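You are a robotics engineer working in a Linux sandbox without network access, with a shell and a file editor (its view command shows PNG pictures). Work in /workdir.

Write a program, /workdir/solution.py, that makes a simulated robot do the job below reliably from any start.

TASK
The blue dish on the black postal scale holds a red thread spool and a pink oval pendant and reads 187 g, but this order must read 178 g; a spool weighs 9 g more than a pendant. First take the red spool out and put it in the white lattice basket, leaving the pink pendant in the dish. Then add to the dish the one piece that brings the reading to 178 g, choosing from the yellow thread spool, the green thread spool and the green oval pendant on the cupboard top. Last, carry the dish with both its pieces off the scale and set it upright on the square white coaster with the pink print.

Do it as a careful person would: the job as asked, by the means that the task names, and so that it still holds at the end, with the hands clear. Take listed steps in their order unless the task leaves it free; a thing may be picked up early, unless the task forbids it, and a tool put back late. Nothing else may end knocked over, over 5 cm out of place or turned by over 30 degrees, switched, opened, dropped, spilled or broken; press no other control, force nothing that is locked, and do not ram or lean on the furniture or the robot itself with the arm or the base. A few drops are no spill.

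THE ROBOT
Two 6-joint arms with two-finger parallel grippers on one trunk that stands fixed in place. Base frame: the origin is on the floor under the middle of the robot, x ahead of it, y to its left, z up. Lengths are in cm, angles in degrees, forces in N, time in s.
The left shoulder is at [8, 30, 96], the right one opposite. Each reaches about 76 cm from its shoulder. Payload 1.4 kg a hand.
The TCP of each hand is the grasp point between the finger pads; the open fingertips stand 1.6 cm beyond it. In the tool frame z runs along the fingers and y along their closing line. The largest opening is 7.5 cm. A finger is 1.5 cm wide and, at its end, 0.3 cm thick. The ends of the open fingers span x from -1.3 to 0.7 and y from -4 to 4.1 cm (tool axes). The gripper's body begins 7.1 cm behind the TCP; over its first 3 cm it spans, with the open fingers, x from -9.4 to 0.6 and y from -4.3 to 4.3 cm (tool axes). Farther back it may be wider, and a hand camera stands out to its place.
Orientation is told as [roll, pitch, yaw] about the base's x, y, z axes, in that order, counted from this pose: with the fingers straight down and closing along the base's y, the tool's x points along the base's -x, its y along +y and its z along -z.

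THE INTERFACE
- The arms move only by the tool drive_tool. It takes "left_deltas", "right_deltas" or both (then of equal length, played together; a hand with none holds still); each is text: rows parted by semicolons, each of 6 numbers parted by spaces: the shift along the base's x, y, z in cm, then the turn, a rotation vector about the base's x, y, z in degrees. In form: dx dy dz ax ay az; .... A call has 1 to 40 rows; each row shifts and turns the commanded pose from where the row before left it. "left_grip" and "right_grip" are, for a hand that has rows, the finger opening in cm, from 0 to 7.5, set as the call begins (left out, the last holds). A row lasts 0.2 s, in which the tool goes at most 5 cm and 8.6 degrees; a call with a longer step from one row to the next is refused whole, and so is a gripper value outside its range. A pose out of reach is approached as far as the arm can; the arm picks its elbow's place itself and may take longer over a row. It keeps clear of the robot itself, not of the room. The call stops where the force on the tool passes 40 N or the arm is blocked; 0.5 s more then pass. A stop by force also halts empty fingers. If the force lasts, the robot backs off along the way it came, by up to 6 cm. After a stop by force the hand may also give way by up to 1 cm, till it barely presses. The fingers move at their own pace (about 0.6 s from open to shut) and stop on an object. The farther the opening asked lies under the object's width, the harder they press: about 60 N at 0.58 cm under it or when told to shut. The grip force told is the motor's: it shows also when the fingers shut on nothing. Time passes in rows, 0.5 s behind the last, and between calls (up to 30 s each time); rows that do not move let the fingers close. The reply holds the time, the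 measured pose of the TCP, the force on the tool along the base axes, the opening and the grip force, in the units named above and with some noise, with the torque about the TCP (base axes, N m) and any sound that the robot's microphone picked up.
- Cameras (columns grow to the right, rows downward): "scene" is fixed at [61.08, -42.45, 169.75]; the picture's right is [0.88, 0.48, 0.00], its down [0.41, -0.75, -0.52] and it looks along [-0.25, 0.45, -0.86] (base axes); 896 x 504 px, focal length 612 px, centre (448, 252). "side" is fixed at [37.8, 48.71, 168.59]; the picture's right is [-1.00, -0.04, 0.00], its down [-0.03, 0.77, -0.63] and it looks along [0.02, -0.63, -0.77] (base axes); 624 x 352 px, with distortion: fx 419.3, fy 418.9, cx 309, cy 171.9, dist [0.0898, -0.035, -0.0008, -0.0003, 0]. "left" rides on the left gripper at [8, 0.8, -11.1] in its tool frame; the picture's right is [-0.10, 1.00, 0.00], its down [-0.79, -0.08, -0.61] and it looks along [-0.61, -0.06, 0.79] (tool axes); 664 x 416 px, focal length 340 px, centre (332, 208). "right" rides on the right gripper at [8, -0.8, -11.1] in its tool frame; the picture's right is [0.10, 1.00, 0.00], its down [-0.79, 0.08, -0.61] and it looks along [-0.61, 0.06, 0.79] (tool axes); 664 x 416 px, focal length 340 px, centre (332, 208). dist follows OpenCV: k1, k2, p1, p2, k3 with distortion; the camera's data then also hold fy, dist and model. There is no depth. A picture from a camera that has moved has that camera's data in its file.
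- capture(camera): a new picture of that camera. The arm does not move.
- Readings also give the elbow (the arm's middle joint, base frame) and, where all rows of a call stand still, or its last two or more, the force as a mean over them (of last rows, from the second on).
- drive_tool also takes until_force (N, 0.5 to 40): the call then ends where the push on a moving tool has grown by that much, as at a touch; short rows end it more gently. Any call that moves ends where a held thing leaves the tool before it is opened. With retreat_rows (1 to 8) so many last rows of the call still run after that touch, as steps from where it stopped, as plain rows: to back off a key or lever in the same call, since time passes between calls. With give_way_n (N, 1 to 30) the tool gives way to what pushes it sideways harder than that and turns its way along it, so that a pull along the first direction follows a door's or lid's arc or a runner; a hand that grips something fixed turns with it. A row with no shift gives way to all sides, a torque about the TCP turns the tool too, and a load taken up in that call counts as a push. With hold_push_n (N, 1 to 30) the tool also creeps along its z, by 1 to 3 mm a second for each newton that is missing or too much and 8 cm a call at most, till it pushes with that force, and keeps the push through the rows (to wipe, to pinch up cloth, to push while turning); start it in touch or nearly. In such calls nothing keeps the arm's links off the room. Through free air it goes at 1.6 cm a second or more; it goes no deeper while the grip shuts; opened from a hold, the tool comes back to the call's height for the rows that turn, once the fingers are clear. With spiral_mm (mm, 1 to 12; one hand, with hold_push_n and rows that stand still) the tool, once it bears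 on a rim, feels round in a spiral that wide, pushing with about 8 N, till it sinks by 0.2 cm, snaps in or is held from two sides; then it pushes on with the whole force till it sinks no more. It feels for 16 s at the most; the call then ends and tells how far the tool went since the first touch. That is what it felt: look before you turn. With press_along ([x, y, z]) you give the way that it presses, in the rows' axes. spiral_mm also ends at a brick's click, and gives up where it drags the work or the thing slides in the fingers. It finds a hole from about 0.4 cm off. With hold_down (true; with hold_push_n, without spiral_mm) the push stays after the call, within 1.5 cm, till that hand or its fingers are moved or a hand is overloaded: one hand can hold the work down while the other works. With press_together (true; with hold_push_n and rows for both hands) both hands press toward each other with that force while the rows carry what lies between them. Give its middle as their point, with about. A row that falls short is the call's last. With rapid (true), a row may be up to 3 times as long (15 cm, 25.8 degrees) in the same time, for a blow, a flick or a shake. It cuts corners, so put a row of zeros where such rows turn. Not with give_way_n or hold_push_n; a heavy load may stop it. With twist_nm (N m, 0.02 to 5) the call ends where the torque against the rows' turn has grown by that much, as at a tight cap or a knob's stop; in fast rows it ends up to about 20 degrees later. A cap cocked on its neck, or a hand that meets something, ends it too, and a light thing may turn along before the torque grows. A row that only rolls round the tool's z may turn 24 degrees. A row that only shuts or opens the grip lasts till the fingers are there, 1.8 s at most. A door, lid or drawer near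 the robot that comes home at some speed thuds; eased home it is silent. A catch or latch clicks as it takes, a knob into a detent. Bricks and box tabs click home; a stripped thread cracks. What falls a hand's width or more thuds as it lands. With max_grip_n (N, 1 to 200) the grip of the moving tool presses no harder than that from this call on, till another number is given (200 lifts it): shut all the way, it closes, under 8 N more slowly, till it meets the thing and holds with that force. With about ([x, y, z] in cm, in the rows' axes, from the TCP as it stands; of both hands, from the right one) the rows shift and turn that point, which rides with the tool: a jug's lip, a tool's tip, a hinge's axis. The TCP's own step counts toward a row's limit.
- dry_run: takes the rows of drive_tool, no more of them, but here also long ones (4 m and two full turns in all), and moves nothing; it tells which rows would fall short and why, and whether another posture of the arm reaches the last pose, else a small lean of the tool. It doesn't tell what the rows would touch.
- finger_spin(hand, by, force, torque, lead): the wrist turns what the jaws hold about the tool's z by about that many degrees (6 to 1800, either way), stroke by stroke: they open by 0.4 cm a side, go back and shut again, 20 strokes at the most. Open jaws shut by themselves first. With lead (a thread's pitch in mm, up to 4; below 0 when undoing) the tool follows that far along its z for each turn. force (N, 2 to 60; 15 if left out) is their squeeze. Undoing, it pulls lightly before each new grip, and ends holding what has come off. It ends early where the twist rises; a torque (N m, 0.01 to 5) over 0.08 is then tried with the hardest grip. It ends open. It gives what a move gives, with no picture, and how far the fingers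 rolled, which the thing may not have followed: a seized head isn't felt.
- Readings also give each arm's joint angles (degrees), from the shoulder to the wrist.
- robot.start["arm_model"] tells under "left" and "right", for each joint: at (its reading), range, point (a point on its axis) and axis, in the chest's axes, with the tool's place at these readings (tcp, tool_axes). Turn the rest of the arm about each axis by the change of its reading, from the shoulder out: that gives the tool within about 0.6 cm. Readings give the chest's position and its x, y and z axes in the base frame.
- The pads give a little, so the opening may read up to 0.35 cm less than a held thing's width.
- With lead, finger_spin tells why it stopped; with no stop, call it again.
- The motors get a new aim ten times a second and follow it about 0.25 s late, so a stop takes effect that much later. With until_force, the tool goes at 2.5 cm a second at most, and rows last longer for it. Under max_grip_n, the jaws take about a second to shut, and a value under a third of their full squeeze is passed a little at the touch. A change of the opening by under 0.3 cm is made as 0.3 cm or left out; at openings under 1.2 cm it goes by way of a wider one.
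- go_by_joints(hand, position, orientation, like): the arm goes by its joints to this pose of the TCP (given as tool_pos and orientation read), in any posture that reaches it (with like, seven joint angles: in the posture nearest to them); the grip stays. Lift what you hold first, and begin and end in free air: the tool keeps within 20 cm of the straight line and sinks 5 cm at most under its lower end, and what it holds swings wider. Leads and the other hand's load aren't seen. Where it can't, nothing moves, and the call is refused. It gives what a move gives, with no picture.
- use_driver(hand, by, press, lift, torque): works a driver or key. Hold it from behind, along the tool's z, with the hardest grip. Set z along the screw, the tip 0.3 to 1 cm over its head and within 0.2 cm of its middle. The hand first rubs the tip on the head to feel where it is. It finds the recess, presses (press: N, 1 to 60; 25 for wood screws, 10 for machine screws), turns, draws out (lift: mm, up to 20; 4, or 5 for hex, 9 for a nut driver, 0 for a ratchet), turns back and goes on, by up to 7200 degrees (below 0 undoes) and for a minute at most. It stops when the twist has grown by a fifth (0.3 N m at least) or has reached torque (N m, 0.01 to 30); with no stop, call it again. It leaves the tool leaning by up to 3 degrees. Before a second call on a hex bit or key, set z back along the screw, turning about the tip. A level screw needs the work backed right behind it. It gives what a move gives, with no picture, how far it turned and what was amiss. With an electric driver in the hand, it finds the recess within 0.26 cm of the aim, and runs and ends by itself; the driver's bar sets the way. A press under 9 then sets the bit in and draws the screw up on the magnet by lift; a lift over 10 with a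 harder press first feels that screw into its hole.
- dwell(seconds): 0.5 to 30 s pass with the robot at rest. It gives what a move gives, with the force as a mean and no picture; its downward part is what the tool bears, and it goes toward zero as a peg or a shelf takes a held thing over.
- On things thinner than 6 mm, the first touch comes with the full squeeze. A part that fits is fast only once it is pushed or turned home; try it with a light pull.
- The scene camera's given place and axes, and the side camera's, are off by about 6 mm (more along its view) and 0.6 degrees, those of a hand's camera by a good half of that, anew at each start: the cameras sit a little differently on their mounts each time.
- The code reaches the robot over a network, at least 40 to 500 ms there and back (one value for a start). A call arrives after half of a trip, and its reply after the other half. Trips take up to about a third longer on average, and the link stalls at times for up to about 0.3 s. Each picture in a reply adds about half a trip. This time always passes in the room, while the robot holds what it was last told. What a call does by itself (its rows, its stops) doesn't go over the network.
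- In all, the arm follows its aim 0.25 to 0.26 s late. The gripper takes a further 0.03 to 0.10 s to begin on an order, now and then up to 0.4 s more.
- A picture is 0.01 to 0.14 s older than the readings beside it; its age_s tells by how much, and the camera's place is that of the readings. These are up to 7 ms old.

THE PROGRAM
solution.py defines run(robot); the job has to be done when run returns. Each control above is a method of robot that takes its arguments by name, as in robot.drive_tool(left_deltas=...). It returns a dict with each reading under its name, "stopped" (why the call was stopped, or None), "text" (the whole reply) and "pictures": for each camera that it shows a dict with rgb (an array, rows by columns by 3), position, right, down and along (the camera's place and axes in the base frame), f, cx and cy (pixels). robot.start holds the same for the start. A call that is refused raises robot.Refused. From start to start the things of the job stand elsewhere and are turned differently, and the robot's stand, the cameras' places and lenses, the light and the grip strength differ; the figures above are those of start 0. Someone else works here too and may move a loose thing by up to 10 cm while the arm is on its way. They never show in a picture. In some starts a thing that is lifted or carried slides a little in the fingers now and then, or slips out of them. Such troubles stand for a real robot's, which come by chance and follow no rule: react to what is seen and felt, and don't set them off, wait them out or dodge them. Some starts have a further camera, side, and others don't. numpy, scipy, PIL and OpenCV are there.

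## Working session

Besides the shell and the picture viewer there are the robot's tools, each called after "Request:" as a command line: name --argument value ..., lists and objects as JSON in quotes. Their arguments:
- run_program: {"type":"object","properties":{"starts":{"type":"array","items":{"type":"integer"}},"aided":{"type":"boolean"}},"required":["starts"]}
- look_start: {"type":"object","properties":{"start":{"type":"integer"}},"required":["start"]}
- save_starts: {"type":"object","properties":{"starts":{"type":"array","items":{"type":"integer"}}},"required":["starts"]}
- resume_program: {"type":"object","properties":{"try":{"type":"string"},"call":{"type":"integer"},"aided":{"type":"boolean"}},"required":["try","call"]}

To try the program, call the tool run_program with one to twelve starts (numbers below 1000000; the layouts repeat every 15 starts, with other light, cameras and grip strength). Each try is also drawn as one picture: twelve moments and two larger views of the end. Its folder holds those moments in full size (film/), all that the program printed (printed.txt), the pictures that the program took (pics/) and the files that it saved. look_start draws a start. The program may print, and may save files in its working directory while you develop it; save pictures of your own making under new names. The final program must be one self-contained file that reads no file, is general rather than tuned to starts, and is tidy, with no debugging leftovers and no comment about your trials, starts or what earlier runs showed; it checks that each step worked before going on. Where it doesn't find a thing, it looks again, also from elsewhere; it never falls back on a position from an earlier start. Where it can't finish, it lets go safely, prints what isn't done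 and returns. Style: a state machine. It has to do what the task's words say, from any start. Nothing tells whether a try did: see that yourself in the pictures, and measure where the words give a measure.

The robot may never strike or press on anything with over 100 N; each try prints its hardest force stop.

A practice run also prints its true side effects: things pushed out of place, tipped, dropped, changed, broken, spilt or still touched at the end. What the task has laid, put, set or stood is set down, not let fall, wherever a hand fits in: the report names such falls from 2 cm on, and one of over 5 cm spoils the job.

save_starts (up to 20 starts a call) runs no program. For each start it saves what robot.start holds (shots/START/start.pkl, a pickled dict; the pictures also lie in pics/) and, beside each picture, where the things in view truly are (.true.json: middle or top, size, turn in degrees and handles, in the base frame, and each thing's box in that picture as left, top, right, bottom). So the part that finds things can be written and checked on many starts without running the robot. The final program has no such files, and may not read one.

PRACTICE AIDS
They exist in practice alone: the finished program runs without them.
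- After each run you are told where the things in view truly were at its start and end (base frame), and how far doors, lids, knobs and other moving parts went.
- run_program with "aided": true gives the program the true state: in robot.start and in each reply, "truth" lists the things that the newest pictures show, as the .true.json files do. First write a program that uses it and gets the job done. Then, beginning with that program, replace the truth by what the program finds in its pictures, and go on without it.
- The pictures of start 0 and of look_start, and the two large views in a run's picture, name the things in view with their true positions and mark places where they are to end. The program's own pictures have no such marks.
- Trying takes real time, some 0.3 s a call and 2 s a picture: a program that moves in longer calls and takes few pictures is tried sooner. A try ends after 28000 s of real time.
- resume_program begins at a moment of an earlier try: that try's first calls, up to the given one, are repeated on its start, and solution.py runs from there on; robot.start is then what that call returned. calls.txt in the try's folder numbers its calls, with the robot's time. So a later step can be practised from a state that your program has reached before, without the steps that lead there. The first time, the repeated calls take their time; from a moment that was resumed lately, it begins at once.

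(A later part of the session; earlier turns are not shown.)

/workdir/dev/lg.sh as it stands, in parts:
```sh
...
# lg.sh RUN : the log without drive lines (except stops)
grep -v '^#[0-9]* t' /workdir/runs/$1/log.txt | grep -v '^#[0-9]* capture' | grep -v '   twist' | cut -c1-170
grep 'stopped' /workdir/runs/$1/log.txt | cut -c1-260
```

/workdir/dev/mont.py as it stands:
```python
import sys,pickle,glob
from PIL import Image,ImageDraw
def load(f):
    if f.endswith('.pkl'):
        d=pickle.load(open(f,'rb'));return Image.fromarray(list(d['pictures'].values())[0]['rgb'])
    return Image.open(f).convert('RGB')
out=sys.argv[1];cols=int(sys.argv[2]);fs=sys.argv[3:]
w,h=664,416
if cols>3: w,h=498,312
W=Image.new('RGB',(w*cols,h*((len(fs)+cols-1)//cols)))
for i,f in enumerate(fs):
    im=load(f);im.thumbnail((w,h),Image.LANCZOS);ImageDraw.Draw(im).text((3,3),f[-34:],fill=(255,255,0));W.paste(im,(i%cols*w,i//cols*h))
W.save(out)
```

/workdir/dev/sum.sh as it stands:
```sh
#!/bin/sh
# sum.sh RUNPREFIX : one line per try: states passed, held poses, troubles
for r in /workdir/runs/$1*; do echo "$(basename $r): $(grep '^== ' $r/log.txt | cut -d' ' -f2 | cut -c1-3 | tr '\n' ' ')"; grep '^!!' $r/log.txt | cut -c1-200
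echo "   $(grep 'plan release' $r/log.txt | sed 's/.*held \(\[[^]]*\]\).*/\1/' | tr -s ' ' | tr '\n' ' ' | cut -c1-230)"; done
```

Request:
run_program --starts '[23,24,25,26,27,28,29,30,31,32]'

```text
start 23: the simulator could not run this start; take another

start 24: the program ran to its end; ended at 210 s after 147 calls; force stops 0; side effects: none; picture: runs/010_start24/film.png
truly, at the start (base frame, cm): thread spool middle [57.2, -7.8, 89.3], turned -94.0 degrees; white basket middle [52.0, -26.0, 88.0], turned -90.0 degrees; green resin pendant middle [50.3, 7.5, 85.4], turned 33.0 degrees; blue bead dish middle [57.6, -6.0, 89.3], turned -90.0 degrees; pink inked coaster middle [65.2, 15.9, 85.2], turned -25.0 degrees; pink paper tape middle [52.8, -28.5, 86.0], turned -141.0 degrees; purple paper tape middle [50.8, -22.7, 86.8], turned -141.0 degrees; thread spool middle [46.0, 18.0, 87.1], turned -90.0 degrees; postal scale tare button middle [47.2, -11.5, 86.9], slid to -0.0 (shut 0.0, open 0.2); thread spool middle [64.0, 26.0, 87.1], turned -90.0 degrees; postal scale middle [55.8, -6.0, 85.9], turned -90.0 degrees; sponge middle [70.0, -30.0, 86.6]; pink resin pendant middle [59.1, -5.7, 87.6], turned -87.0 degrees; desk lamp middle [63.9, -44.0, 107.8], turned -90.0 degrees; desk lamp switch middle [71.1, -48.7, 87.2], slid to -0.0 (shut 0.0, open 0.2); tags drawer middle [81.2, 26.0, 87.4], slid to 0.0 (shut 0.0, open 11.0)
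truly, at the end (base frame, cm): thread spool middle [54.4, -24.8, 87.4], turned -114.0 degrees; white basket middle [52.5, -25.8, 88.0], turned -90.0 degrees; green resin pendant middle [64.7, 15.9, 86.6], turned 23.0 degrees; blue bead dish middle [65.2, 16.0, 87.9], turned -90.0 degrees; pink inked coaster middle [65.2, 15.9, 85.2], turned -25.0 degrees; thread spool middle [46.0, 18.0, 87.1], turned -90.0 degrees; purple paper tape middle [51.1, -22.5, 86.8], turned -141.0 degrees; pink paper tape middle [53.3, -28.4, 86.0], turned -141.0 degrees; postal scale tare button middle [47.2, -11.5, 86.9], slid to -0.0 (shut 0.0, open 0.2); postal scale middle [55.8, -6.0, 85.9], turned -90.0 degrees; thread spool middle [64.0, 26.0, 87.1], turned -90.0 degrees
truly, parts that move: postal scale tare button slides from 0 (shut) to 2 (open) mm: -0 at the start, -0 to -0 on the way, -0 at the end; desk lamp switch slides from 0 (shut) to 2 (open) mm: -0 at the start, -0 to -0 on the way, -0 at the end; tags drawer slides from 0 (shut) to 110 (open) mm: 0 at the start, 0 to 0 on the way, 0 at the end; thread drawer slides from 0 (shut) to 110 (open) mm: 0 at the start, 0 to 0 on the way, 0 at the end; resin lamp drawer slides from 0 (shut) to 105 (open) mm: 0 at the start, 0 to 0 on the way, 0 at the end; charms drawer slides from 0 (shut) to 110 (open) mm: 0 at the start, 0 to 0 on the way, 0 at the end; clips drawer slides from 0 (shut) to 110 (open) mm: 0 at the start, 0 to 0 on the way, 0 at the end; glue remover spray trigger turns from 0 (shut) to 20 (open) degrees: -0 at the start, -0 to -0 on the way, -0 at the end

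start 25: the program ran to its end; ended at 168 s after 124 calls; force stops 0; side effects: none; picture: runs/010_start25/film.png
truly, at the start (base frame, cm): thread spool middle [52.2, -2.8, 89.3], turned -94.0 degrees; white basket middle [47.0, -21.0, 88.0], turned -90.0 degrees; green resin pendant middle [48.4, 13.4, 85.4], turned -21.0 degrees; blue bead dish middle [52.6, -1.0, 89.3], turned -90.0 degrees; pink inked coaster middle [58.9, 16.2, 85.2], turned -154.0 degrees; thread spool middle [41.0, 23.0, 87.1], turned -90.0 degrees; pink paper tape middle [47.8, -23.5, 86.0], turned -141.0 degrees; thread spool middle [59.0, 31.0, 87.1], turned -90.0 degrees; purple paper tape middle [45.8, -17.7, 86.8], turned -141.0 degrees; postal scale tare button middle [42.2, -6.5, 86.9], slid to -0.0 (shut 0.0, open 0.2); postal scale middle [50.8, -1.0, 85.9], turned -90.0 degrees; pink resin pendant middle [54.1, -0.7, 87.6], turned -87.0 degrees; sponge middle [65.0, -25.0, 86.6]; desk lamp middle [58.9, -39.0, 107.8], turned -90.0 degrees; tags drawer middle [76.2, 31.0, 87.4], slid to 0.0 (shut 0.0, open 11.0); charms drawer middle [76.2, 31.0, 94.3], slid to 0.0 (shut 0.0, open 11.0)
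truly, at the end (base frame, cm): thread spool middle [49.5, -20.1, 87.4], turned -124.0 degrees; white basket middle [47.3, -21.0, 88.0], turned -90.0 degrees; green resin pendant middle [57.8, 15.7, 86.5], turned 8.0 degrees; blue bead dish middle [58.7, 16.3, 87.9], turned -89.0 degrees; pink inked coaster middle [58.9, 16.2, 85.2], turned -154.0 degrees; thread spool middle [41.0, 23.0, 87.1], turned -90.0 degrees; pink paper tape middle [48.0, -23.6, 86.0], turned -140.0 degrees; purple paper tape middle [46.1, -17.7, 86.8], turned -141.0 degrees; postal scale tare button middle [42.2, -6.5, 86.9], slid to -0.0 (shut 0.0, open 0.2); thread spool middle [59.0, 31.0, 87.1], turned -90.0 degrees; desk lamp middle [58.9, -39.0, 107.8], turned -90.0 degrees; postal scale middle [50.8, -1.0, 85.9], turned -90.0 degrees; pink resin pendant middle [60.3, 16.7, 86.1], turned -85.0 degrees; sponge middle [65.0, -25.0, 86.6]
truly, parts that move: postal scale tare button slides from 0 (shut) to 2 (open) mm: -0 at the start, -0 to -0 on the way, -0 at the end; tags drawer slides from 0 (shut) to 110 (open) mm: 0 at the start, 0 to 0 on the way, 0 at the end; charms drawer slides from 0 (shut) to 110 (open) mm: 0 at the start, 0 to 0 on the way, 0 at the end; erasers drawer slides from 0 (shut) to 110 (open) mm: 0 at the start, 0 to 0 on the way, 0 at the end; tape drawer slides from 0 (shut) to 110 (open) mm: 0 at the start, 0 to 0 on the way, 0 at the end; resin lamp start key slides from 0 (shut) to 2 (open) mm: -0 at the start, -0 to -0 on the way, -0 at the end; glue remover spray trigger turns from 0 (shut) to 20 (open) degrees: -0 at the start, -0 to -0 on the way, -0 at the end; desk lamp switch slides from 0 (shut) to 2 (open) mm: -0 at the start, -0 to -0 on the way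, -0 at the end

start 26: the program ran to its end; ended at 201 s after 127 calls; force stops 0; side effects: none; picture: runs/010_start26/film.png
truly, at the start (base frame, cm): thread spool middle [52.2, -2.8, 89.3], turned -94.0 degrees; white basket middle [47.0, -21.0, 88.0], turned -90.0 degrees; green resin pendant middle [44.6, 12.9, 85.4], turned -15.0 degrees; blue bead dish middle [52.6, -1.0, 89.3], turned -90.0 degrees; pink inked coaster middle [57.3, 20.9, 85.2], turned 134.0 degrees; thread spool middle [41.0, 23.0, 87.1], turned -90.0 degrees; pink paper tape middle [47.8, -23.5, 86.0], turned -141.0 degrees; thread spool middle [59.0, 31.0, 87.1], turned -90.0 degrees; purple paper tape middle [45.8, -17.7, 86.8], turned -141.0 degrees; postal scale tare button middle [42.2, -6.5, 86.9], slid to -0.0 (shut 0.0, open 0.2); postal scale middle [50.8, -1.0, 85.9], turned -90.0 degrees; pink resin pendant middle [54.1, -0.7, 87.6], turned -87.0 degrees; sponge middle [65.0, -25.0, 86.6]; desk lamp middle [58.9, -39.0, 107.8], turned -90.0 degrees; tags drawer middle [76.2, 31.0, 87.4], slid to 0.0 (shut 0.0, open 11.0); charms drawer middle [76.2, 31.0, 94.3], slid to 0.0 (shut 0.0, open 11.0)
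truly, at the end (base frame, cm): thread spool middle [49.4, -19.7, 87.4], turned -134.0 degrees; white basket middle [47.0, -21.0, 88.0], turned -90.0 degrees; green resin pendant middle [57.0, 20.3, 86.6], turned -6.0 degrees; blue bead dish middle [57.3, 21.0, 87.9], turned -91.0 degrees; pink inked coaster middle [57.3, 20.9, 85.2], turned 134.0 degrees; thread spool middle [41.0, 23.0, 87.1], turned -90.0 degrees; pink paper tape middle [47.8, -23.5, 86.0], turned -141.0 degrees; purple paper tape middle [45.8, -17.7, 86.8], turned -141.0 degrees; postal scale tare button middle [42.2, -6.5, 86.9], slid to -0.0 (shut 0.0, open 0.2); thread spool middle [59.0, 31.0, 87.1], turned -90.0 degrees; pink resin pendant middle [59.0, 21.3, 86.1], turned -85.0 degrees; desk lamp middle [58.9, -39.0, 107.8], turned -90.0 degrees; postal scale middle [50.8, -1.0, 85.9], turned -90.0 degrees; sponge middle [65.0, -25.0, 86.6]; desk lamp switch middle [66.1, -43.7, 87.2], slid to -0.0 (shut 0.0, open 0.2)
truly, parts that move: postal scale tare button slides from 0 (shut) to 2 (open) mm: -0 at the start, -0 to -0 on the way, -0 at the end; tags drawer slides from 0 (shut) to 110 (open) mm: 0 at the start, 0 to 0 on the way, 0 at the end; charms drawer slides from 0 (shut) to 110 (open) mm: 0 at the start, 0 to 0 on the way, 0 at the end; erasers drawer slides from 0 (shut) to 110 (open) mm: 0 at the start, 0 to 0 on the way, 0 at the end; tape drawer slides from 0 (shut) to 110 (open) mm: 0 at the start, 0 to 0 on the way, 0 at the end; resin lamp start key slides from 0 (shut) to 2 (open) mm: -0 at the start, -0 to -0 on the way, -0 at the end; desk lamp switch slides from 0 (shut) to 2 (open) mm: -0 at the start, -0 to -0 on the way, -0 at the end; glue remover spray trigger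 turns from 0 (shut) to 20 (open) degrees: -0 at the start, -0 to -0 on the way, -0 at the end

start 27: the program ran to its end; ended at 169 s after 135 calls; force stops 0; side effects: none; picture: runs/010_start27/film.png
truly, at the start (base frame, cm): thread spool middle [52.2, -2.8, 89.3], turned -94.0 degrees; white basket middle [47.0, -21.0, 88.0], turned -90.0 degrees; green resin pendant middle [40.2, 13.5, 85.4], turned 173.0 degrees; blue bead dish middle [52.6, -1.0, 89.3], turned -90.0 degrees; pink inked coaster middle [56.2, 17.1, 85.2], turned -161.0 degrees; thread spool middle [41.0, 23.0, 87.1], turned -90.0 degrees; pink paper tape middle [47.8, -23.5, 86.0], turned -141.0 degrees; thread spool middle [59.0, 31.0, 87.1], turned -90.0 degrees; purple paper tape middle [45.8, -17.7, 86.8], turned -141.0 degrees; postal scale tare button middle [42.2, -6.5, 86.9], slid to -0.0 (shut 0.0, open 0.2); postal scale middle [50.8, -1.0, 85.9], turned -90.0 degrees; pink resin pendant middle [54.1, -0.7, 87.6], turned -87.0 degrees; sponge middle [65.0, -25.0, 86.6]; desk lamp middle [58.9, -39.0, 107.8], turned -90.0 degrees; tags drawer middle [76.2, 31.0, 87.4], slid to 0.0 (shut 0.0, open 11.0); charms drawer middle [76.2, 31.0, 94.3], slid to 0.0 (shut 0.0, open 11.0)
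truly, at the end (base frame, cm): thread spool middle [49.3, -19.8, 87.4], turned -124.0 degrees; white basket middle [47.0, -21.0, 88.0], turned -90.0 degrees; green resin pendant middle [54.8, 15.8, 86.1], turned 162.0 degrees; blue bead dish middle [56.3, 17.1, 87.9], turned -89.0 degrees; pink inked coaster middle [56.2, 17.1, 85.2], turned -161.0 degrees; thread spool middle [41.0, 23.0, 87.1], turned -90.0 degrees; pink paper tape middle [47.8, -23.5, 86.0], turned -141.0 degrees; purple paper tape middle [45.7, -17.7, 86.8], turned -141.0 degrees; postal scale tare button middle [42.2, -6.5, 86.9], slid to -0.0 (shut 0.0, open 0.2); thread spool middle [59.0, 31.0, 87.1], turned -90.0 degrees; desk lamp middle [58.9, -39.0, 107.8], turned -90.0 degrees; pink resin pendant middle [57.9, 17.4, 86.1], turned -80.0 degrees; postal scale middle [50.8, -1.0, 85.9], turned -90.0 degrees; sponge middle [65.0, -25.0, 86.6]; desk lamp switch middle [66.1, -43.7, 87.2], slid to -0.0 (shut 0.0, open 0.2)
truly, parts that move: postal scale tare button slides from 0 (shut) to 2 (open) mm: -0 at the start, -0 to -0 on the way, -0 at the end; tags drawer slides from 0 (shut) to 110 (open) mm: 0 at the start, 0 to 0 on the way, 0 at the end; charms drawer slides from 0 (shut) to 110 (open) mm: 0 at the start, 0 to 0 on the way, 0 at the end; erasers drawer slides from 0 (shut) to 110 (open) mm: 0 at the start, 0 to 0 on the way, 0 at the end; tape drawer slides from 0 (shut) to 110 (open) mm: 0 at the start, 0 to 0 on the way, 0 at the end; desk lamp switch slides from 0 (shut) to 2 (open) mm: -0 at the start, -0 to -0 on the way, -0 at the end; glue remover spray trigger turns from 0 (shut) to 20 (open) degrees: -0 at the start, -0 to -0 on the way, -0 at the end

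start 28: the program ran to its end; ended at 165 s after 135 calls; force stops 0; side effects: none; picture: runs/010_start28/film.png
truly, at the start (base frame, cm): thread spool middle [52.2, -2.8, 89.3], turned -94.0 degrees; white basket middle [47.0, -21.0, 88.0], turned -90.0 degrees; green resin pendant middle [41.1, 14.1, 85.4], turned 178.0 degrees; blue bead dish middle [52.6, -1.0, 89.3], turned -90.0 degrees; pink inked coaster middle [57.9, 20.2, 85.2], turned -129.0 degrees; thread spool middle [41.0, 23.0, 87.1], turned -90.0 degrees; pink paper tape middle [47.8, -23.5, 86.0], turned -141.0 degrees; thread spool middle [59.0, 31.0, 87.1], turned -90.0 degrees; purple paper tape middle [45.8, -17.7, 86.8], turned -141.0 degrees; postal scale tare button middle [42.2, -6.5, 86.9], slid to -0.0 (shut 0.0, open 0.2); postal scale middle [50.8, -1.0, 85.9], turned -90.0 degrees; pink resin pendant middle [54.1, -0.7, 87.6], turned -87.0 degrees; sponge middle [65.0, -25.0, 86.6]; desk lamp middle [58.9, -39.0, 107.8], turned -90.0 degrees; tags drawer middle [76.2, 31.0, 87.4], slid to 0.0 (shut 0.0, open 11.0); charms drawer middle [76.2, 31.0, 94.3], slid to 0.0 (shut 0.0, open 11.0)
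truly, at the end (base frame, cm): thread spool middle [49.5, -20.1, 87.4], turned -134.0 degrees; white basket middle [47.2, -21.0, 88.0], turned -90.0 degrees; green resin pendant middle [56.8, 19.9, 86.5], turned -164.0 degrees; blue bead dish middle [58.1, 20.2, 87.9], turned -90.0 degrees; pink inked coaster middle [57.9, 20.2, 85.2], turned -129.0 degrees; thread spool middle [41.0, 23.0, 87.1], turned -90.0 degrees; pink paper tape middle [47.9, -23.7, 86.0], turned -140.0 degrees; purple paper tape middle [46.0, -17.7, 86.8], turned -141.0 degrees; postal scale tare button middle [42.2, -6.5, 86.9], slid to -0.0 (shut 0.0, open 0.2); thread spool middle [59.0, 31.0, 87.1], turned -90.0 degrees; desk lamp middle [58.9, -39.0, 107.8], turned -90.0 degrees; pink resin pendant middle [59.8, 20.6, 86.1], turned -84.0 degrees; postal scale middle [50.8, -1.0, 85.9], turned -90.0 degrees; sponge middle [65.0, -25.0, 86.6]; desk lamp switch middle [66.1, -43.7, 87.2], slid to -0.0 (shut 0.0, open 0.2)
truly, parts that move: postal scale tare button slides from 0 (shut) to 2 (open) mm: -0 at the start, -0 to -0 on the way, -0 at the end; tags drawer slides from 0 (shut) to 110 (open) mm: 0 at the start, 0 to 0 on the way, 0 at the end; charms drawer slides from 0 (shut) to 110 (open) mm: 0 at the start, 0 to 0 on the way, 0 at the end; erasers drawer slides from 0 (shut) to 110 (open) mm: 0 at the start, 0 to 0 on the way, 0 at the end; thread drawer slides from 0 (shut) to 110 (open) mm: 0 at the start, 0 to 0 on the way, 0 at the end; tape drawer slides from 0 (shut) to 110 (open) mm: 0 at the start, 0 to 0 on the way, 0 at the end; clips drawer slides from 0 (shut) to 110 (open) mm: 0 at the start, 0 to 0 on the way, 0 at the end; desk lamp switch slides from 0 (shut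) to 2 (open) mm: -0 at the start, -0 to -0 on the way, -0 at the end

start 29: the program ran to its end; ended at 163 s after 134 calls; force stops 0; side effects: none; picture: runs/010_start29/film.png
truly, at the start (base frame, cm): thread spool middle [47.2, 2.2, 89.3], turned -94.0 degrees; white basket middle [42.0, -16.0, 88.0], turned -90.0 degrees; green resin pendant middle [43.3, 18.0, 85.4], turned -53.0 degrees; blue bead dish middle [47.6, 4.0, 89.3], turned -90.0 degrees; pink inked coaster middle [51.7, 21.5, 85.2], turned -95.0 degrees; thread spool middle [36.0, 28.0, 87.1], turned -90.0 degrees; thread spool middle [54.0, 36.0, 87.1], turned -90.0 degrees; pink paper tape middle [42.8, -18.5, 86.0], turned -141.0 degrees; purple paper tape middle [40.8, -12.7, 86.8], turned -141.0 degrees; postal scale middle [45.8, 4.0, 85.9], turned -90.0 degrees; pink resin pendant middle [49.1, 4.3, 87.6], turned -87.0 degrees; postal scale tare button middle [37.2, -1.5, 86.9], slid to -0.0 (shut 0.0, open 0.2); desk lamp middle [53.9, -34.0, 107.8], turned -90.0 degrees; sponge middle [60.0, -20.0, 86.6]; erasers drawer middle [71.2, 25.7, 87.4], slid to 0.0 (shut 0.0, open 11.0); desk lamp switch middle [61.1, -38.7, 87.2], slid to -0.0 (shut 0.0, open 0.2)
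truly, at the end (base frame, cm): thread spool middle [44.5, -14.8, 87.4], turned -124.0 degrees; white basket middle [42.5, -15.8, 88.0], turned -90.0 degrees; green resin pendant middle [50.8, 21.5, 86.5], turned -46.0 degrees; blue bead dish middle [51.7, 21.5, 87.9], turned -89.0 degrees; pink inked coaster middle [51.7, 21.5, 85.2], turned -95.0 degrees; thread spool middle [36.0, 28.0, 87.1], turned -90.0 degrees; pink paper tape middle [43.3, -18.4, 86.0], turned -141.0 degrees; purple paper tape middle [41.1, -12.5, 86.8], turned -141.0 degrees; thread spool middle [54.0, 36.0, 87.1], turned -90.0 degrees; postal scale tare button middle [37.2, -1.5, 86.9], slid to -0.0 (shut 0.0, open 0.2); pink resin pendant middle [53.4, 21.9, 86.1], turned -83.0 degrees; desk lamp middle [53.9, -34.0, 107.8], turned -90.0 degrees; sponge middle [60.0, -20.0, 86.6]; desk lamp switch middle [61.1, -38.7, 87.2], slid to -0.0 (shut 0.0, open 0.2); postal scale middle [45.8, 4.0, 85.9], turned -90.0 degrees; resin lamp start key middle [56.8, 66.0, 94.0], slid to -0.0 (shut 0.0, open 0.2)
truly, parts that move: postal scale tare button slides from 0 (shut) to 2 (open) mm: -0 at the start, -0 to -0 on the way, -0 at the end; erasers drawer slides from 0 (shut) to 110 (open) mm: 0 at the start, 0 to 0 on the way, 0 at the end; desk lamp switch slides from 0 (shut) to 2 (open) mm: -0 at the start, -0 to -0 on the way, -0 at the end; tags drawer slides from 0 (shut) to 110 (open) mm: 0 at the start, 0 to 0 on the way, 0 at the end; tape drawer slides from 0 (shut) to 110 (open) mm: 0 at the start, 0 to 0 on the way, 0 at the end; charms drawer slides from 0 (shut) to 110 (open) mm: 0 at the start, 0 to 0 on the way, 0 at the end; resin lamp start key slides from 0 (shut) to 2 (open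) mm: -0 at the start, -0 to -0 on the way, -0 at the end; glue remover spray trigger turns from 0 (shut) to 20 (open) degrees: -0 at the start, -0 to -0 on the way, -0 at the end

start 30: the program ran to its end; ended at 185 s after 132 calls; force stops 0; side effects: none; picture: runs/010_start30/film.png
truly, at the start (base frame, cm): thread spool middle [52.2, -2.8, 89.3], turned -94.0 degrees; white basket middle [47.0, -21.0, 88.0], turned -90.0 degrees; green resin pendant middle [39.7, 12.0, 85.4], turned 100.0 degrees; blue bead dish middle [52.6, -1.0, 89.3], turned -90.0 degrees; pink inked coaster middle [60.9, 17.8, 85.2], turned -80.0 degrees; thread spool middle [41.0, 23.0, 87.1], turned -90.0 degrees; pink paper tape middle [47.8, -23.5, 86.0], turned -141.0 degrees; thread spool middle [59.0, 31.0, 87.1], turned -90.0 degrees; purple paper tape middle [45.8, -17.7, 86.8], turned -141.0 degrees; postal scale tare button middle [42.2, -6.5, 86.9], slid to -0.0 (shut 0.0, open 0.2); postal scale middle [50.8, -1.0, 85.9], turned -90.0 degrees; pink resin pendant middle [54.1, -0.7, 87.6], turned -87.0 degrees; sponge middle [65.0, -25.0, 86.6]; desk lamp middle [58.9, -39.0, 107.8], turned -90.0 degrees; tags drawer middle [76.2, 31.0, 87.4], slid to 0.0 (shut 0.0, open 11.0); charms drawer middle [76.2, 31.0, 94.3], slid to 0.0 (shut 0.0, open 11.0)
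truly, at the end (base frame, cm): thread spool middle [49.4, -19.9, 87.4], turned -124.0 degrees; white basket middle [47.2, -21.0, 88.0], turned -90.0 degrees; green resin pendant middle [59.9, 17.6, 86.5], turned 73.0 degrees; blue bead dish middle [60.9, 17.8, 87.9], turned -89.0 degrees; pink inked coaster middle [60.9, 17.8, 85.2], turned -80.0 degrees; thread spool middle [41.0, 23.0, 87.1], turned -90.0 degrees; purple paper tape middle [45.8, -17.7, 86.8], turned -142.0 degrees; pink paper tape middle [48.0, -23.5, 86.0], turned -141.0 degrees; postal scale tare button middle [42.2, -6.5, 86.9], slid to -0.0 (shut 0.0, open 0.2); thread spool middle [59.0, 31.0, 87.1], turned -90.0 degrees; desk lamp middle [58.9, -39.0, 107.8], turned -90.0 degrees; postal scale middle [50.8, -1.0, 85.9], turned -90.0 degrees; sponge middle [65.0, -25.0, 86.6]; pink resin pendant middle [62.5, 18.2, 86.1], turned -84.0 degrees; desk lamp switch middle [66.1, -43.7, 87.2], slid to -0.0 (shut 0.0, open 0.2)
truly, parts that move: postal scale tare button slides from 0 (shut) to 2 (open) mm: -0 at the start, -0 to -0 on the way, -0 at the end; tags drawer slides from 0 (shut) to 110 (open) mm: 0 at the start, 0 to 0 on the way, 0 at the end; charms drawer slides from 0 (shut) to 110 (open) mm: 0 at the start, 0 to 0 on the way, 0 at the end; erasers drawer slides from 0 (shut) to 110 (open) mm: 0 at the start, 0 to 0 on the way, 0 at the end; thread drawer slides from 0 (shut) to 110 (open) mm: 0 at the start, 0 to 0 on the way, 0 at the end; tape drawer slides from 0 (shut) to 110 (open) mm: 0 at the start, 0 to 0 on the way, 0 at the end; clips drawer slides from 0 (shut) to 110 (open) mm: 0 at the start, 0 to 0 on the way, 0 at the end; desk lamp switch slides from 0 (shut) to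 2 (open) mm: -0 at the start, -0 to -0 on the way, -0 at the end

start 31: the program ran to its end; ended at 159 s after 126 calls; force stops 0; side effects: none; picture: runs/010_start31/film.png
truly, at the start (base frame, cm): thread spool middle [57.2, -2.8, 89.3], turned -94.0 degrees; white basket middle [52.0, -21.0, 88.0], turned -90.0 degrees; green resin pendant middle [47.6, 13.5, 85.4], turned -34.0 degrees; blue bead dish middle [57.6, -1.0, 89.3], turned -90.0 degrees; pink inked coaster middle [65.6, 15.4, 85.2], turned -85.0 degrees; thread spool middle [46.0, 23.0, 87.1], turned -90.0 degrees; pink paper tape middle [52.8, -23.5, 86.0], turned -141.0 degrees; purple paper tape middle [50.8, -17.7, 86.8], turned -141.0 degrees; postal scale tare button middle [47.2, -6.5, 86.9], slid to -0.0 (shut 0.0, open 0.2); thread spool middle [64.0, 31.0, 87.1], turned -90.0 degrees; sponge middle [70.0, -25.0, 86.6]; desk lamp middle [63.9, -39.0, 107.8], turned -90.0 degrees; postal scale middle [55.8, -1.0, 85.9], turned -90.0 degrees; desk lamp switch middle [71.1, -43.7, 87.2], slid to -0.0 (shut 0.0, open 0.2); pink resin pendant middle [59.1, -0.7, 87.6], turned -87.0 degrees; tags drawer middle [81.2, 31.0, 87.4], slid to 0.0 (shut 0.0, open 11.0)
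truly, at the end (base frame, cm): thread spool middle [54.3, -19.8, 87.4], turned -123.0 degrees; white basket middle [52.0, -21.0, 88.0], turned -90.0 degrees; green resin pendant middle [65.4, 14.8, 86.5], turned -23.0 degrees; blue bead dish middle [66.0, 15.5, 87.9], turned -88.0 degrees; pink inked coaster middle [65.6, 15.4, 85.2], turned -85.0 degrees; thread spool middle [46.0, 23.0, 87.1], turned -90.0 degrees; purple paper tape middle [50.8, -17.7, 86.8], turned -141.0 degrees; pink paper tape middle [52.8, -23.5, 86.0], turned -141.0 degrees; postal scale tare button middle [47.2, -6.5, 86.9], slid to -0.0 (shut 0.0, open 0.2); thread spool middle [64.0, 31.0, 87.1], turned -90.0 degrees; postal scale middle [55.8, -1.0, 85.9], turned -90.0 degrees; desk lamp middle [63.9, -39.0, 107.8], turned -90.0 degrees
truly, parts that move: postal scale tare button slides from 0 (shut) to 2 (open) mm: -0 at the start, -0 to -0 on the way, -0 at the end; desk lamp switch slides from 0 (shut) to 2 (open) mm: -0 at the start, -0 to -0 on the way, -0 at the end; tags drawer slides from 0 (shut) to 110 (open) mm: 0 at the start, 0 to 0 on the way, 0 at the end; charms drawer slides from 0 (shut) to 110 (open) mm: 0 at the start, 0 to 0 on the way, 0 at the end; middle craft cupboard door turns from 0 (shut) to 108 (open) degrees: 0 at the start, 0 to 0 on the way, 0 at the end; erasers drawer slides from 0 (shut) to 110 (open) mm: 0 at the start, 0 to 0 on the way, 0 at the end; tape drawer slides from 0 (shut) to 110 (open) mm: 0 at the start, 0 to 0 on the way, 0 at the end; glue remover spray trigger turns from 0 (shut) to 20 (open) degrees: -0 at the start, -0 to -0 on the way, -0 at the end

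start 32: the program ran to its end; ended at 186 s after 141 calls; force stops 0; side effects: none; picture: runs/010_start32/film.png
truly, at the start (base frame, cm): thread spool middle [52.2, 2.2, 89.3], turned -94.0 degrees; white basket middle [47.0, -16.0, 88.0], turned -90.0 degrees; green resin pendant middle [38.3, 19.4, 85.4], turned 48.0 degrees; blue bead dish middle [52.6, 4.0, 89.3], turned -90.0 degrees; pink inked coaster middle [53.4, 22.1, 85.2], turned 61.0 degrees; thread spool middle [41.0, 28.0, 87.1], turned -90.0 degrees; pink paper tape middle [47.8, -18.5, 86.0], turned -141.0 degrees; purple paper tape middle [45.8, -12.7, 86.8], turned -141.0 degrees; thread spool middle [59.0, 36.0, 87.1], turned -90.0 degrees; desk lamp middle [58.9, -34.0, 107.8], turned -90.0 degrees; sponge middle [65.0, -20.0, 86.6]; desk lamp switch middle [66.1, -38.7, 87.2], slid to -0.0 (shut 0.0, open 0.2); postal scale middle [50.8, 4.0, 85.9], turned -90.0 degrees; postal scale tare button middle [42.2, -1.5, 86.9], slid to -0.0 (shut 0.0, open 0.2); pink resin pendant middle [54.1, 4.3, 87.6], turned -87.0 degrees; erasers drawer middle [76.2, 25.7, 87.4], slid to 0.0 (shut 0.0, open 11.0)
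truly, at the end (base frame, cm): thread spool middle [48.8, -15.0, 87.4], turned -124.0 degrees; white basket middle [47.0, -16.0, 88.0], turned -90.0 degrees; green resin pendant middle [52.6, 22.0, 86.5], turned 50.0 degrees; blue bead dish middle [53.5, 22.3, 87.9], turned -89.0 degrees; pink inked coaster middle [53.4, 22.1, 85.2], turned 61.0 degrees; thread spool middle [41.0, 28.0, 87.1], turned -90.0 degrees; pink paper tape middle [47.8, -18.7, 86.0], turned -141.0 degrees; purple paper tape middle [45.8, -12.7, 86.8], turned -141.0 degrees; pink resin pendant middle [55.1, 22.6, 86.1], turned -86.0 degrees; postal scale tare button middle [42.2, -1.5, 86.9], slid to -0.0 (shut 0.0, open 0.2); thread spool middle [59.0, 36.0, 87.1], turned -90.0 degrees; desk lamp middle [58.9, -34.0, 107.8], turned -90.0 degrees; postal scale middle [50.8, 4.0, 85.9], turned -90.0 degrees; sponge middle [65.0, -20.0, 86.6]; desk lamp switch middle [66.1, -38.7, 87.2], slid to -0.0 (shut 0.0, open 0.2)
truly, parts that move: desk lamp switch slides from 0 (shut) to 2 (open) mm: -0 at the start, -0 to -0 on the way, -0 at the end; postal scale tare button slides from 0 (shut) to 2 (open) mm: -0 at the start, -0 to -0 on the way, -0 at the end; erasers drawer slides from 0 (shut) to 110 (open) mm: 0 at the start, 0 to 0 on the way, 0 at the end; tags drawer slides from 0 (shut) to 110 (open) mm: 0 at the start, 0 to 0 on the way, 0 at the end; tape drawer slides from 0 (shut) to 110 (open) mm: 0 at the start, 0 to 0 on the way, 0 at the end; charms drawer slides from 0 (shut) to 110 (open) mm: 0 at the start, 0 to 0 on the way, 0 at the end; glue remover spray trigger turns from 0 (shut) to 20 (open) degrees: -0 at the start, -0 to -0 on the way, -0 at the end
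```

```bash
cd /workdir; dev/sum.sh 010; cp dev/p1.py dev/p1_010.py; cp dev/p2.py dev/p2_010.py
```

```text
010_start24: sur cho che sea app app tak car set che cho che sea app tak app tak car set che cho che sea app tak car set che cho fin 
   [ 1.85 -0.01 3.65] [ 1.82 -0.02 3.66] [ 1.82 -0.02 3.66] [0.56 0.01 2.07] [0.56 0.01 2.07] [0.56 0.01 2.07] [ 2.97 -4.56 3.79] [ 2.99 -4.55 3.76] [ 3.01 -4.38 3.64] 
010_start25: sur cho che sea app tak car set che cho che sea app tak car set che cho che sea app tak car set che cho fin 
   [ 1.7 -0.01 3.83] [ 1.66 -0.03 3.84] [ 1.65 -0.03 3.86] [ 0.04 -0.02 1.78] [ 0.04 -0.01 1.78] [ 0.04 -0.01 1.77] [ 1.08 -4.64 5.04] [ 1.08 -4.64 5.03] [ 1.09 -4.66 5.03] 
010_start26: sur cho che sea app tak car set che cho che sea app tak car set che cho che sea app tak car set che cho fin 
   [1.22 0.05 3.43] [1.2 0.04 3.44] [1.18 0.03 3.45] [0.37 0.01 2.02] [0.38 0.02 2.02] [0.37 0.03 2.02] [ 0.92 -4.64 4.82] [ 0.9 -4.62 4.83] [ 0.9 -4.64 4.85] 
010_start27: sur cho che sea app tak car set che cho che sea app tak car set che cho che sea app tak car set che cho fin 
   [ 1.46 -0.03 4.07] [ 1.43 -0.03 4.08] [ 1.38 -0.01 4.08] [0.5 0.01 2.11] [0.5 0.01 2.11] [0.5 0.01 2.1 ] [ 1.07 -4.66 4.91] [ 1.09 -4.58 4.82] [ 1.09 -4.58 4.82] 
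010_start28: sur cho che sea app tak car set che cho che sea app che sea app tak car set che cho che sea app tak car set che cho fin 
   [1.48 0.02 3.52] [1.44 0.03 3.52] [1.42 0.02 3.54] [ 0.19 -0.01 1.79] [ 0.19 -0. 1.79] [ 0.19 -0.01 1.78] [ 0.88 -4.59 4.74] [ 0.89 -4.56 4.69] [ 0.88 -4.57 4.72] 
010_start29: sur cho che sea app tak car set che cho che sea app tak car set che cho che sea app tak car set che cho fin 
   [1.77 0.01 3.5 ] [1.74 0. 3.52] [1.72 0.01 3.54] [ 0.07 -0.01 1.8 ] [ 0.08 -0.01 1.81] [ 0.07 -0.01 1.8 ] [ 0.83 -4.61 4.81] [ 0.82 -4.62 4.8 ] [ 0.83 -4.62 4.79] 
010_start30: sur cho che sea app tak car set che cho che sea app tak car set che cho che sea app tak car set che cho fin 
   [1.52 0.04 3.98] [1.49 0.03 3.99] [1.48 0.05 4.01] [0.15 0.01 1.87] [0.15 0.01 1.87] [0.15 0.01 1.87] [ 0.9 -4.54 4.66] [ 0.9 -4.54 4.64] [ 0.88 -4.51 4.62] 
010_start31: sur cho che sea app tak car set che cho che sea app tak car set che cho che sea app tak car set che cho fin 
   [1.76 0.04 3.53] [1.74 0.02 3.54] [1.72 0.02 3.56] [0.72 0.03 1.91] [0.72 0.04 1.91] [0.72 0.04 1.91] [ 2.35 -4.73 4.26] [ 2.33 -4.67 4.23] [ 2.35 -4.64 4.2 ] 
010_start32: sur cho che sea app tak car set che cho che sea app tak app tak car set che cho che sea app tak car set che cho fin 
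   [ 1.83 -0.03 4. ] [ 1.8 -0.03 4.01] [ 1.78 -0.02 4.03] [0.06 0. 1.74] [0.06 0. 1.74] [0.05 0.01 1.74] [ 0.96 -4.65 5.04] [ 0.97 -4.64 5.03] [ 0.98 -4.64 5.03] 
```

```bash
cd /workdir/runs; for s in 26 27; do sed -n '/== approach the green/,/== carry the green/p' 010_start$s/log.txt | grep -v "spool\|capture" | cut -c1-135 | tail -22; echo; done
```

```text
#54 t82.6 r 4 d [ 7.03  2.32 -0.49] 11deg -> [43.78 12.87 98.  ] F [-8.5, -9.4, -3.5] w 5.38 0.0   
== take the green pendant in the dish cpu 5.6
#55 t84.9 r 5 d [ 0.13 -0.03 -3.  ] 2deg -> [44.02 13.   95.36] F [0.7, 1.0, 1.6] w 5.38 0.1 {'until_force': 20.0}  
#56 t87.3 r 5 d [-0.04 -0.12 -3.  ] 3deg -> [43.98 12.85 92.11] F [-8.7, -9.7, -3.0] w 5.38 0.1 {'until_force': 20.0}  
#57 t88.9 r 3 d [-0.01 -0.02 -1.47] 1deg -> [44.   12.89 91.05] F [-0.7, -0.6, 1.7] w 5.38 0.0 {'until_force': 20.0}  
#58 t90.2 r 2 d [-0.03 -0.04 -1.  ] 1deg -> [43.94 12.82 89.75] F [-2.0, -1.8, 0.7] w 5.38 0.0 {'until_force': 20.0}  
#59 t91.4 r 2 d [ 0.01  0.   -1.  ] 0deg -> [44.15 12.89 89.01] F [0.8, 1.7, 2.2] w 5.38 0.1 {'until_force': 20.0}  
   lowered, off [ 0.19  0.06 -0.17] 0.2deg
   fit green pendant [44.25 13.07 85.16] lean 0.3 share 0.83 shown 1.00
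   twist [-2.56  0.28  0.01] rise -0.11
#61 t93.8 r 3 d [-0.32 -0.06 -1.37] 0deg -> [43.84 12.62 87.06] F [4.1, 6.2, 2.0] w 5.38 0.0 {'until_force': 20.0}  
#62 t94.9 r 1 d [-0.12  0.1  -0.41] 1deg -> [43.69 12.7  87.03] F [5.8, 5.5, 2.6] w 5.38 0.1 {'until_force': 20.0}  
#63 t96.0 r 1 d [-0.02  0.04 -0.4 ] 0deg -> [43.71 12.69 86.98] F [4.8, 5.6, 5.3] w 5.38 0.0 {'until_force': 20.0}  
#64 t97.0 r 1 d [-0.03  0.05 -0.4 ] 0deg -> [43.63 12.74 86.95] F [3.0, 2.3, 5.4] w 5.38 0.0 {'until_force': 20.0}  
#65 t98.4 r 2 d [ 0.11 -0.13  0.81] 0deg -> [43.73 12.63 86.98] F [-7.0, -8.2, -0.7] w 5.38 0.0   
   lowered, off [ 0.06 -0.13  0.74] 0.3deg
   fit green pendant [44.25 13.24 84.96] lean 0.5 share 0.86 shown 1.00
   twist [-2.56  0.28  0.01] rise -0.07
#67 t100.7 r 1 d [0. 0. 0.] 0deg -> [43.77 12.74 86.98] F [-5.2, -7.2, -0.7] w 3.24 51.8 {'right_grip': 0.0}  
#68 t102.5 r 4 d [0.  0.  2.5] 0deg -> [43.71 12.69 88.85] F [6.9, 7.6, 1.4] w 3.24 52.5   
   fit green pendant [44.36 13.01 86.78] lean 0.2 share 0.88 shown 0.94
== carry the green pendant in the dish cpu 5.8

#54 t65.3 r 3 d [ 4.29  2.72 -0.59] 8deg -> [40.01 13.81 98.52] F [-7.0, -8.6, -3.0] w 5.35 0.0   
== take the green pendant in the dish cpu 5.1
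#55 t67.3 r 5 d [ 0.14 -0.08 -3.  ] 3deg -> [40.18 13.76 95.76] F [-5.1, -5.7, -0.6] w 5.35 0.1 {'until_force': 20.0}  
#56 t69.4 r 5 d [ 0.02 -0.04 -3.  ] 3deg -> [40.24 13.74 92.39] F [-7.3, -8.4, -2.9] w 5.35 0.0 {'until_force': 20.0}  
#57 t70.7 r 3 d [-0.02 -0.03 -1.33] 1deg -> [40.18 13.65 91.06] F [-1.7, -1.5, 0.2] w 5.35 0.0 {'until_force': 20.0}  
#58 t71.7 r 2 d [ 0.02  0.03 -1.  ] 1deg -> [40.22 13.78 90.25] F [4.2, 6.0, 2.4] w 5.35 0.0 {'until_force': 20.0}  
#59 t72.8 r 2 d [-0.01 -0.06 -1.  ] 1deg -> [40.23 13.71 89.27] F [-9.3, -11.3, -2.5] w 5.35 0.0 {'until_force': 20.0}  
   lowered, off [ 0.02  0.01 -0.45] 0.1deg
   fit green pendant [40.54 14.07 85.01] lean 0.5 share 0.86 shown 1.00
   twist [-2.44  2.03 -0.02] rise -0.49
#61 t74.4 r 3 d [-0.08  0.08 -1.31] 0deg -> [40.16 13.74 87.37] F [5.7, 6.6, 3.6] w 5.35 0.1 {'until_force': 20.0}  
#62 t75.2 r 1 d [-0.04  0.04 -0.4 ] 1deg -> [40.12 13.73 87.36] F [5.6, 7.2, 2.7] w 5.35 0.1 {'until_force': 20.0}  
#63 t76.1 r 1 d [-0.01  0.05 -0.4 ] 0deg -> [40.15 13.72 87.31] F [5.9, 7.8, 5.3] w 5.35 0.0 {'until_force': 20.0}  
#64 t77.0 r 1 d [-0.03  0.05 -0.4 ] 0deg -> [40.1  13.73 87.29] F [-0.3, -0.2, 2.0] w 5.35 0.0 {'until_force': 20.0}  
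#65 t78.1 r 2 d [ 0.05 -0.1   0.8 ] 0deg -> [40.21 13.78 87.63] F [-7.8, -11.9, -2.9] w 5.35 0.1   
   lowered, off [ 0.1  -0.02  0.99] 0.3deg
   fit green pendant [40.47 14.15 84.99] lean 0.5 share 0.86 shown 1.00
   twist [-2.44  2.03 -0.02] rise -0.48
#67 t79.9 r 1 d [0. 0. 0.] 0deg -> [40.25 13.84 87.57] F [-3.4, -4.7, -0.3] w 3.23 51.9 {'right_grip': 0.0}  
#68 t81.3 r 4 d [0.  0.  2.5] 0deg -> [40.24 13.77 89.92] F [-4.3, -2.5, -1.2] w 3.23 52.0   
   fit green pendant [40.6  14.02 87.36] lean 0.3 share 0.85 shown 0.94
== carry the green pendant in the dish cpu 5.3
```

```bash
cd /workdir/runs; grep -n "capture\|DROPPED\|^==\|!!" 009_start21/log.txt | sed -n '/DROPPED/,$p' | cut -c1-50 | tr '\n' ';' | sed 's/the red spool in[a-z ]*//g; s/#[0-9]* capture//g; s/[0-9]*://g' | cut -c1-1500; cd 009_start21; python ../../dev/mont.py /tmp/m.png 2 v012_right.jpg v015_right.jpg $(ls v*_right.jpg | tail -4)
```

```text
!! DROPPED red spool 0.11 [51.02 -5.07 96.26];!! Setback('dropped');== recover 2.6;== survey 2.6; v010_scene; v011_side;== choose 3.1;== check 3.1; v012_right;== search 3.3; v013_right; v014_right; v015_left;== approach 3.; v016_right;!! Setback("the red spool isn't where it was");== recover 4.4;== survey 4.4; v017_scene; v018_side;== choose 4.9;== check 4.9; v019_right;== search 5.1; v020_right; v021_left;== approach 5.; v022_right;!! Setback("the red spool isn't where it was");== recover 6.0;== survey 6.0; v023_scene; v024_side;== choose 6.5;== check 6.5; v025_right;== search 6.7; v026_right; v027_left;== approach 7.; v028_right;== take 7.6; v029_right; v030_right; v031_right;== carry 7.9; v032_right;== set_down 9.; v033_right;== check 10.1; v034_right;!! Setback("';== recover 10.;== survey 10.3; v035_scene; v036_side;== choose 10.9;== check 10.9; v037_right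;== search 11.1; v038_right;== approach 11; v039_right;!! Setback("the right arm doesn't reach there";== recover 11.;== survey 11.9; v040_scene; v041_side;== choose 12.4;== check 12.4; v042_right;== search 12.6; v043_right;== approach 13; v044_right;== take 13.3; v045_right;== approach 13; v046_right;!! Setback("the red spool isn't where it was");== recover 14.;== finish 14.2;Traceback (most recent call last):
  File "/workdir/runs/009_start21/../../dev/mont.py", line 12, in <module>
    im=load(f);im.thumbnail((w,h),Image.LANCZOS);ImageDraw.Draw(im).text((3,3),f[-34:],fill=(255,255,0));W.paste(im,(i%cols*w,i//cols*h))
  File "/workdir/runs/009_start21/../../dev/mont.py", line 6, in load
    return Image.open(f).convert('RGB')
           ~~~~~~~~~~^^^
    fp = builtins.open(filename, "rb")
FileNotFoundError: [Errno 2] No such file or directory: 'v015_right.jpg'
```

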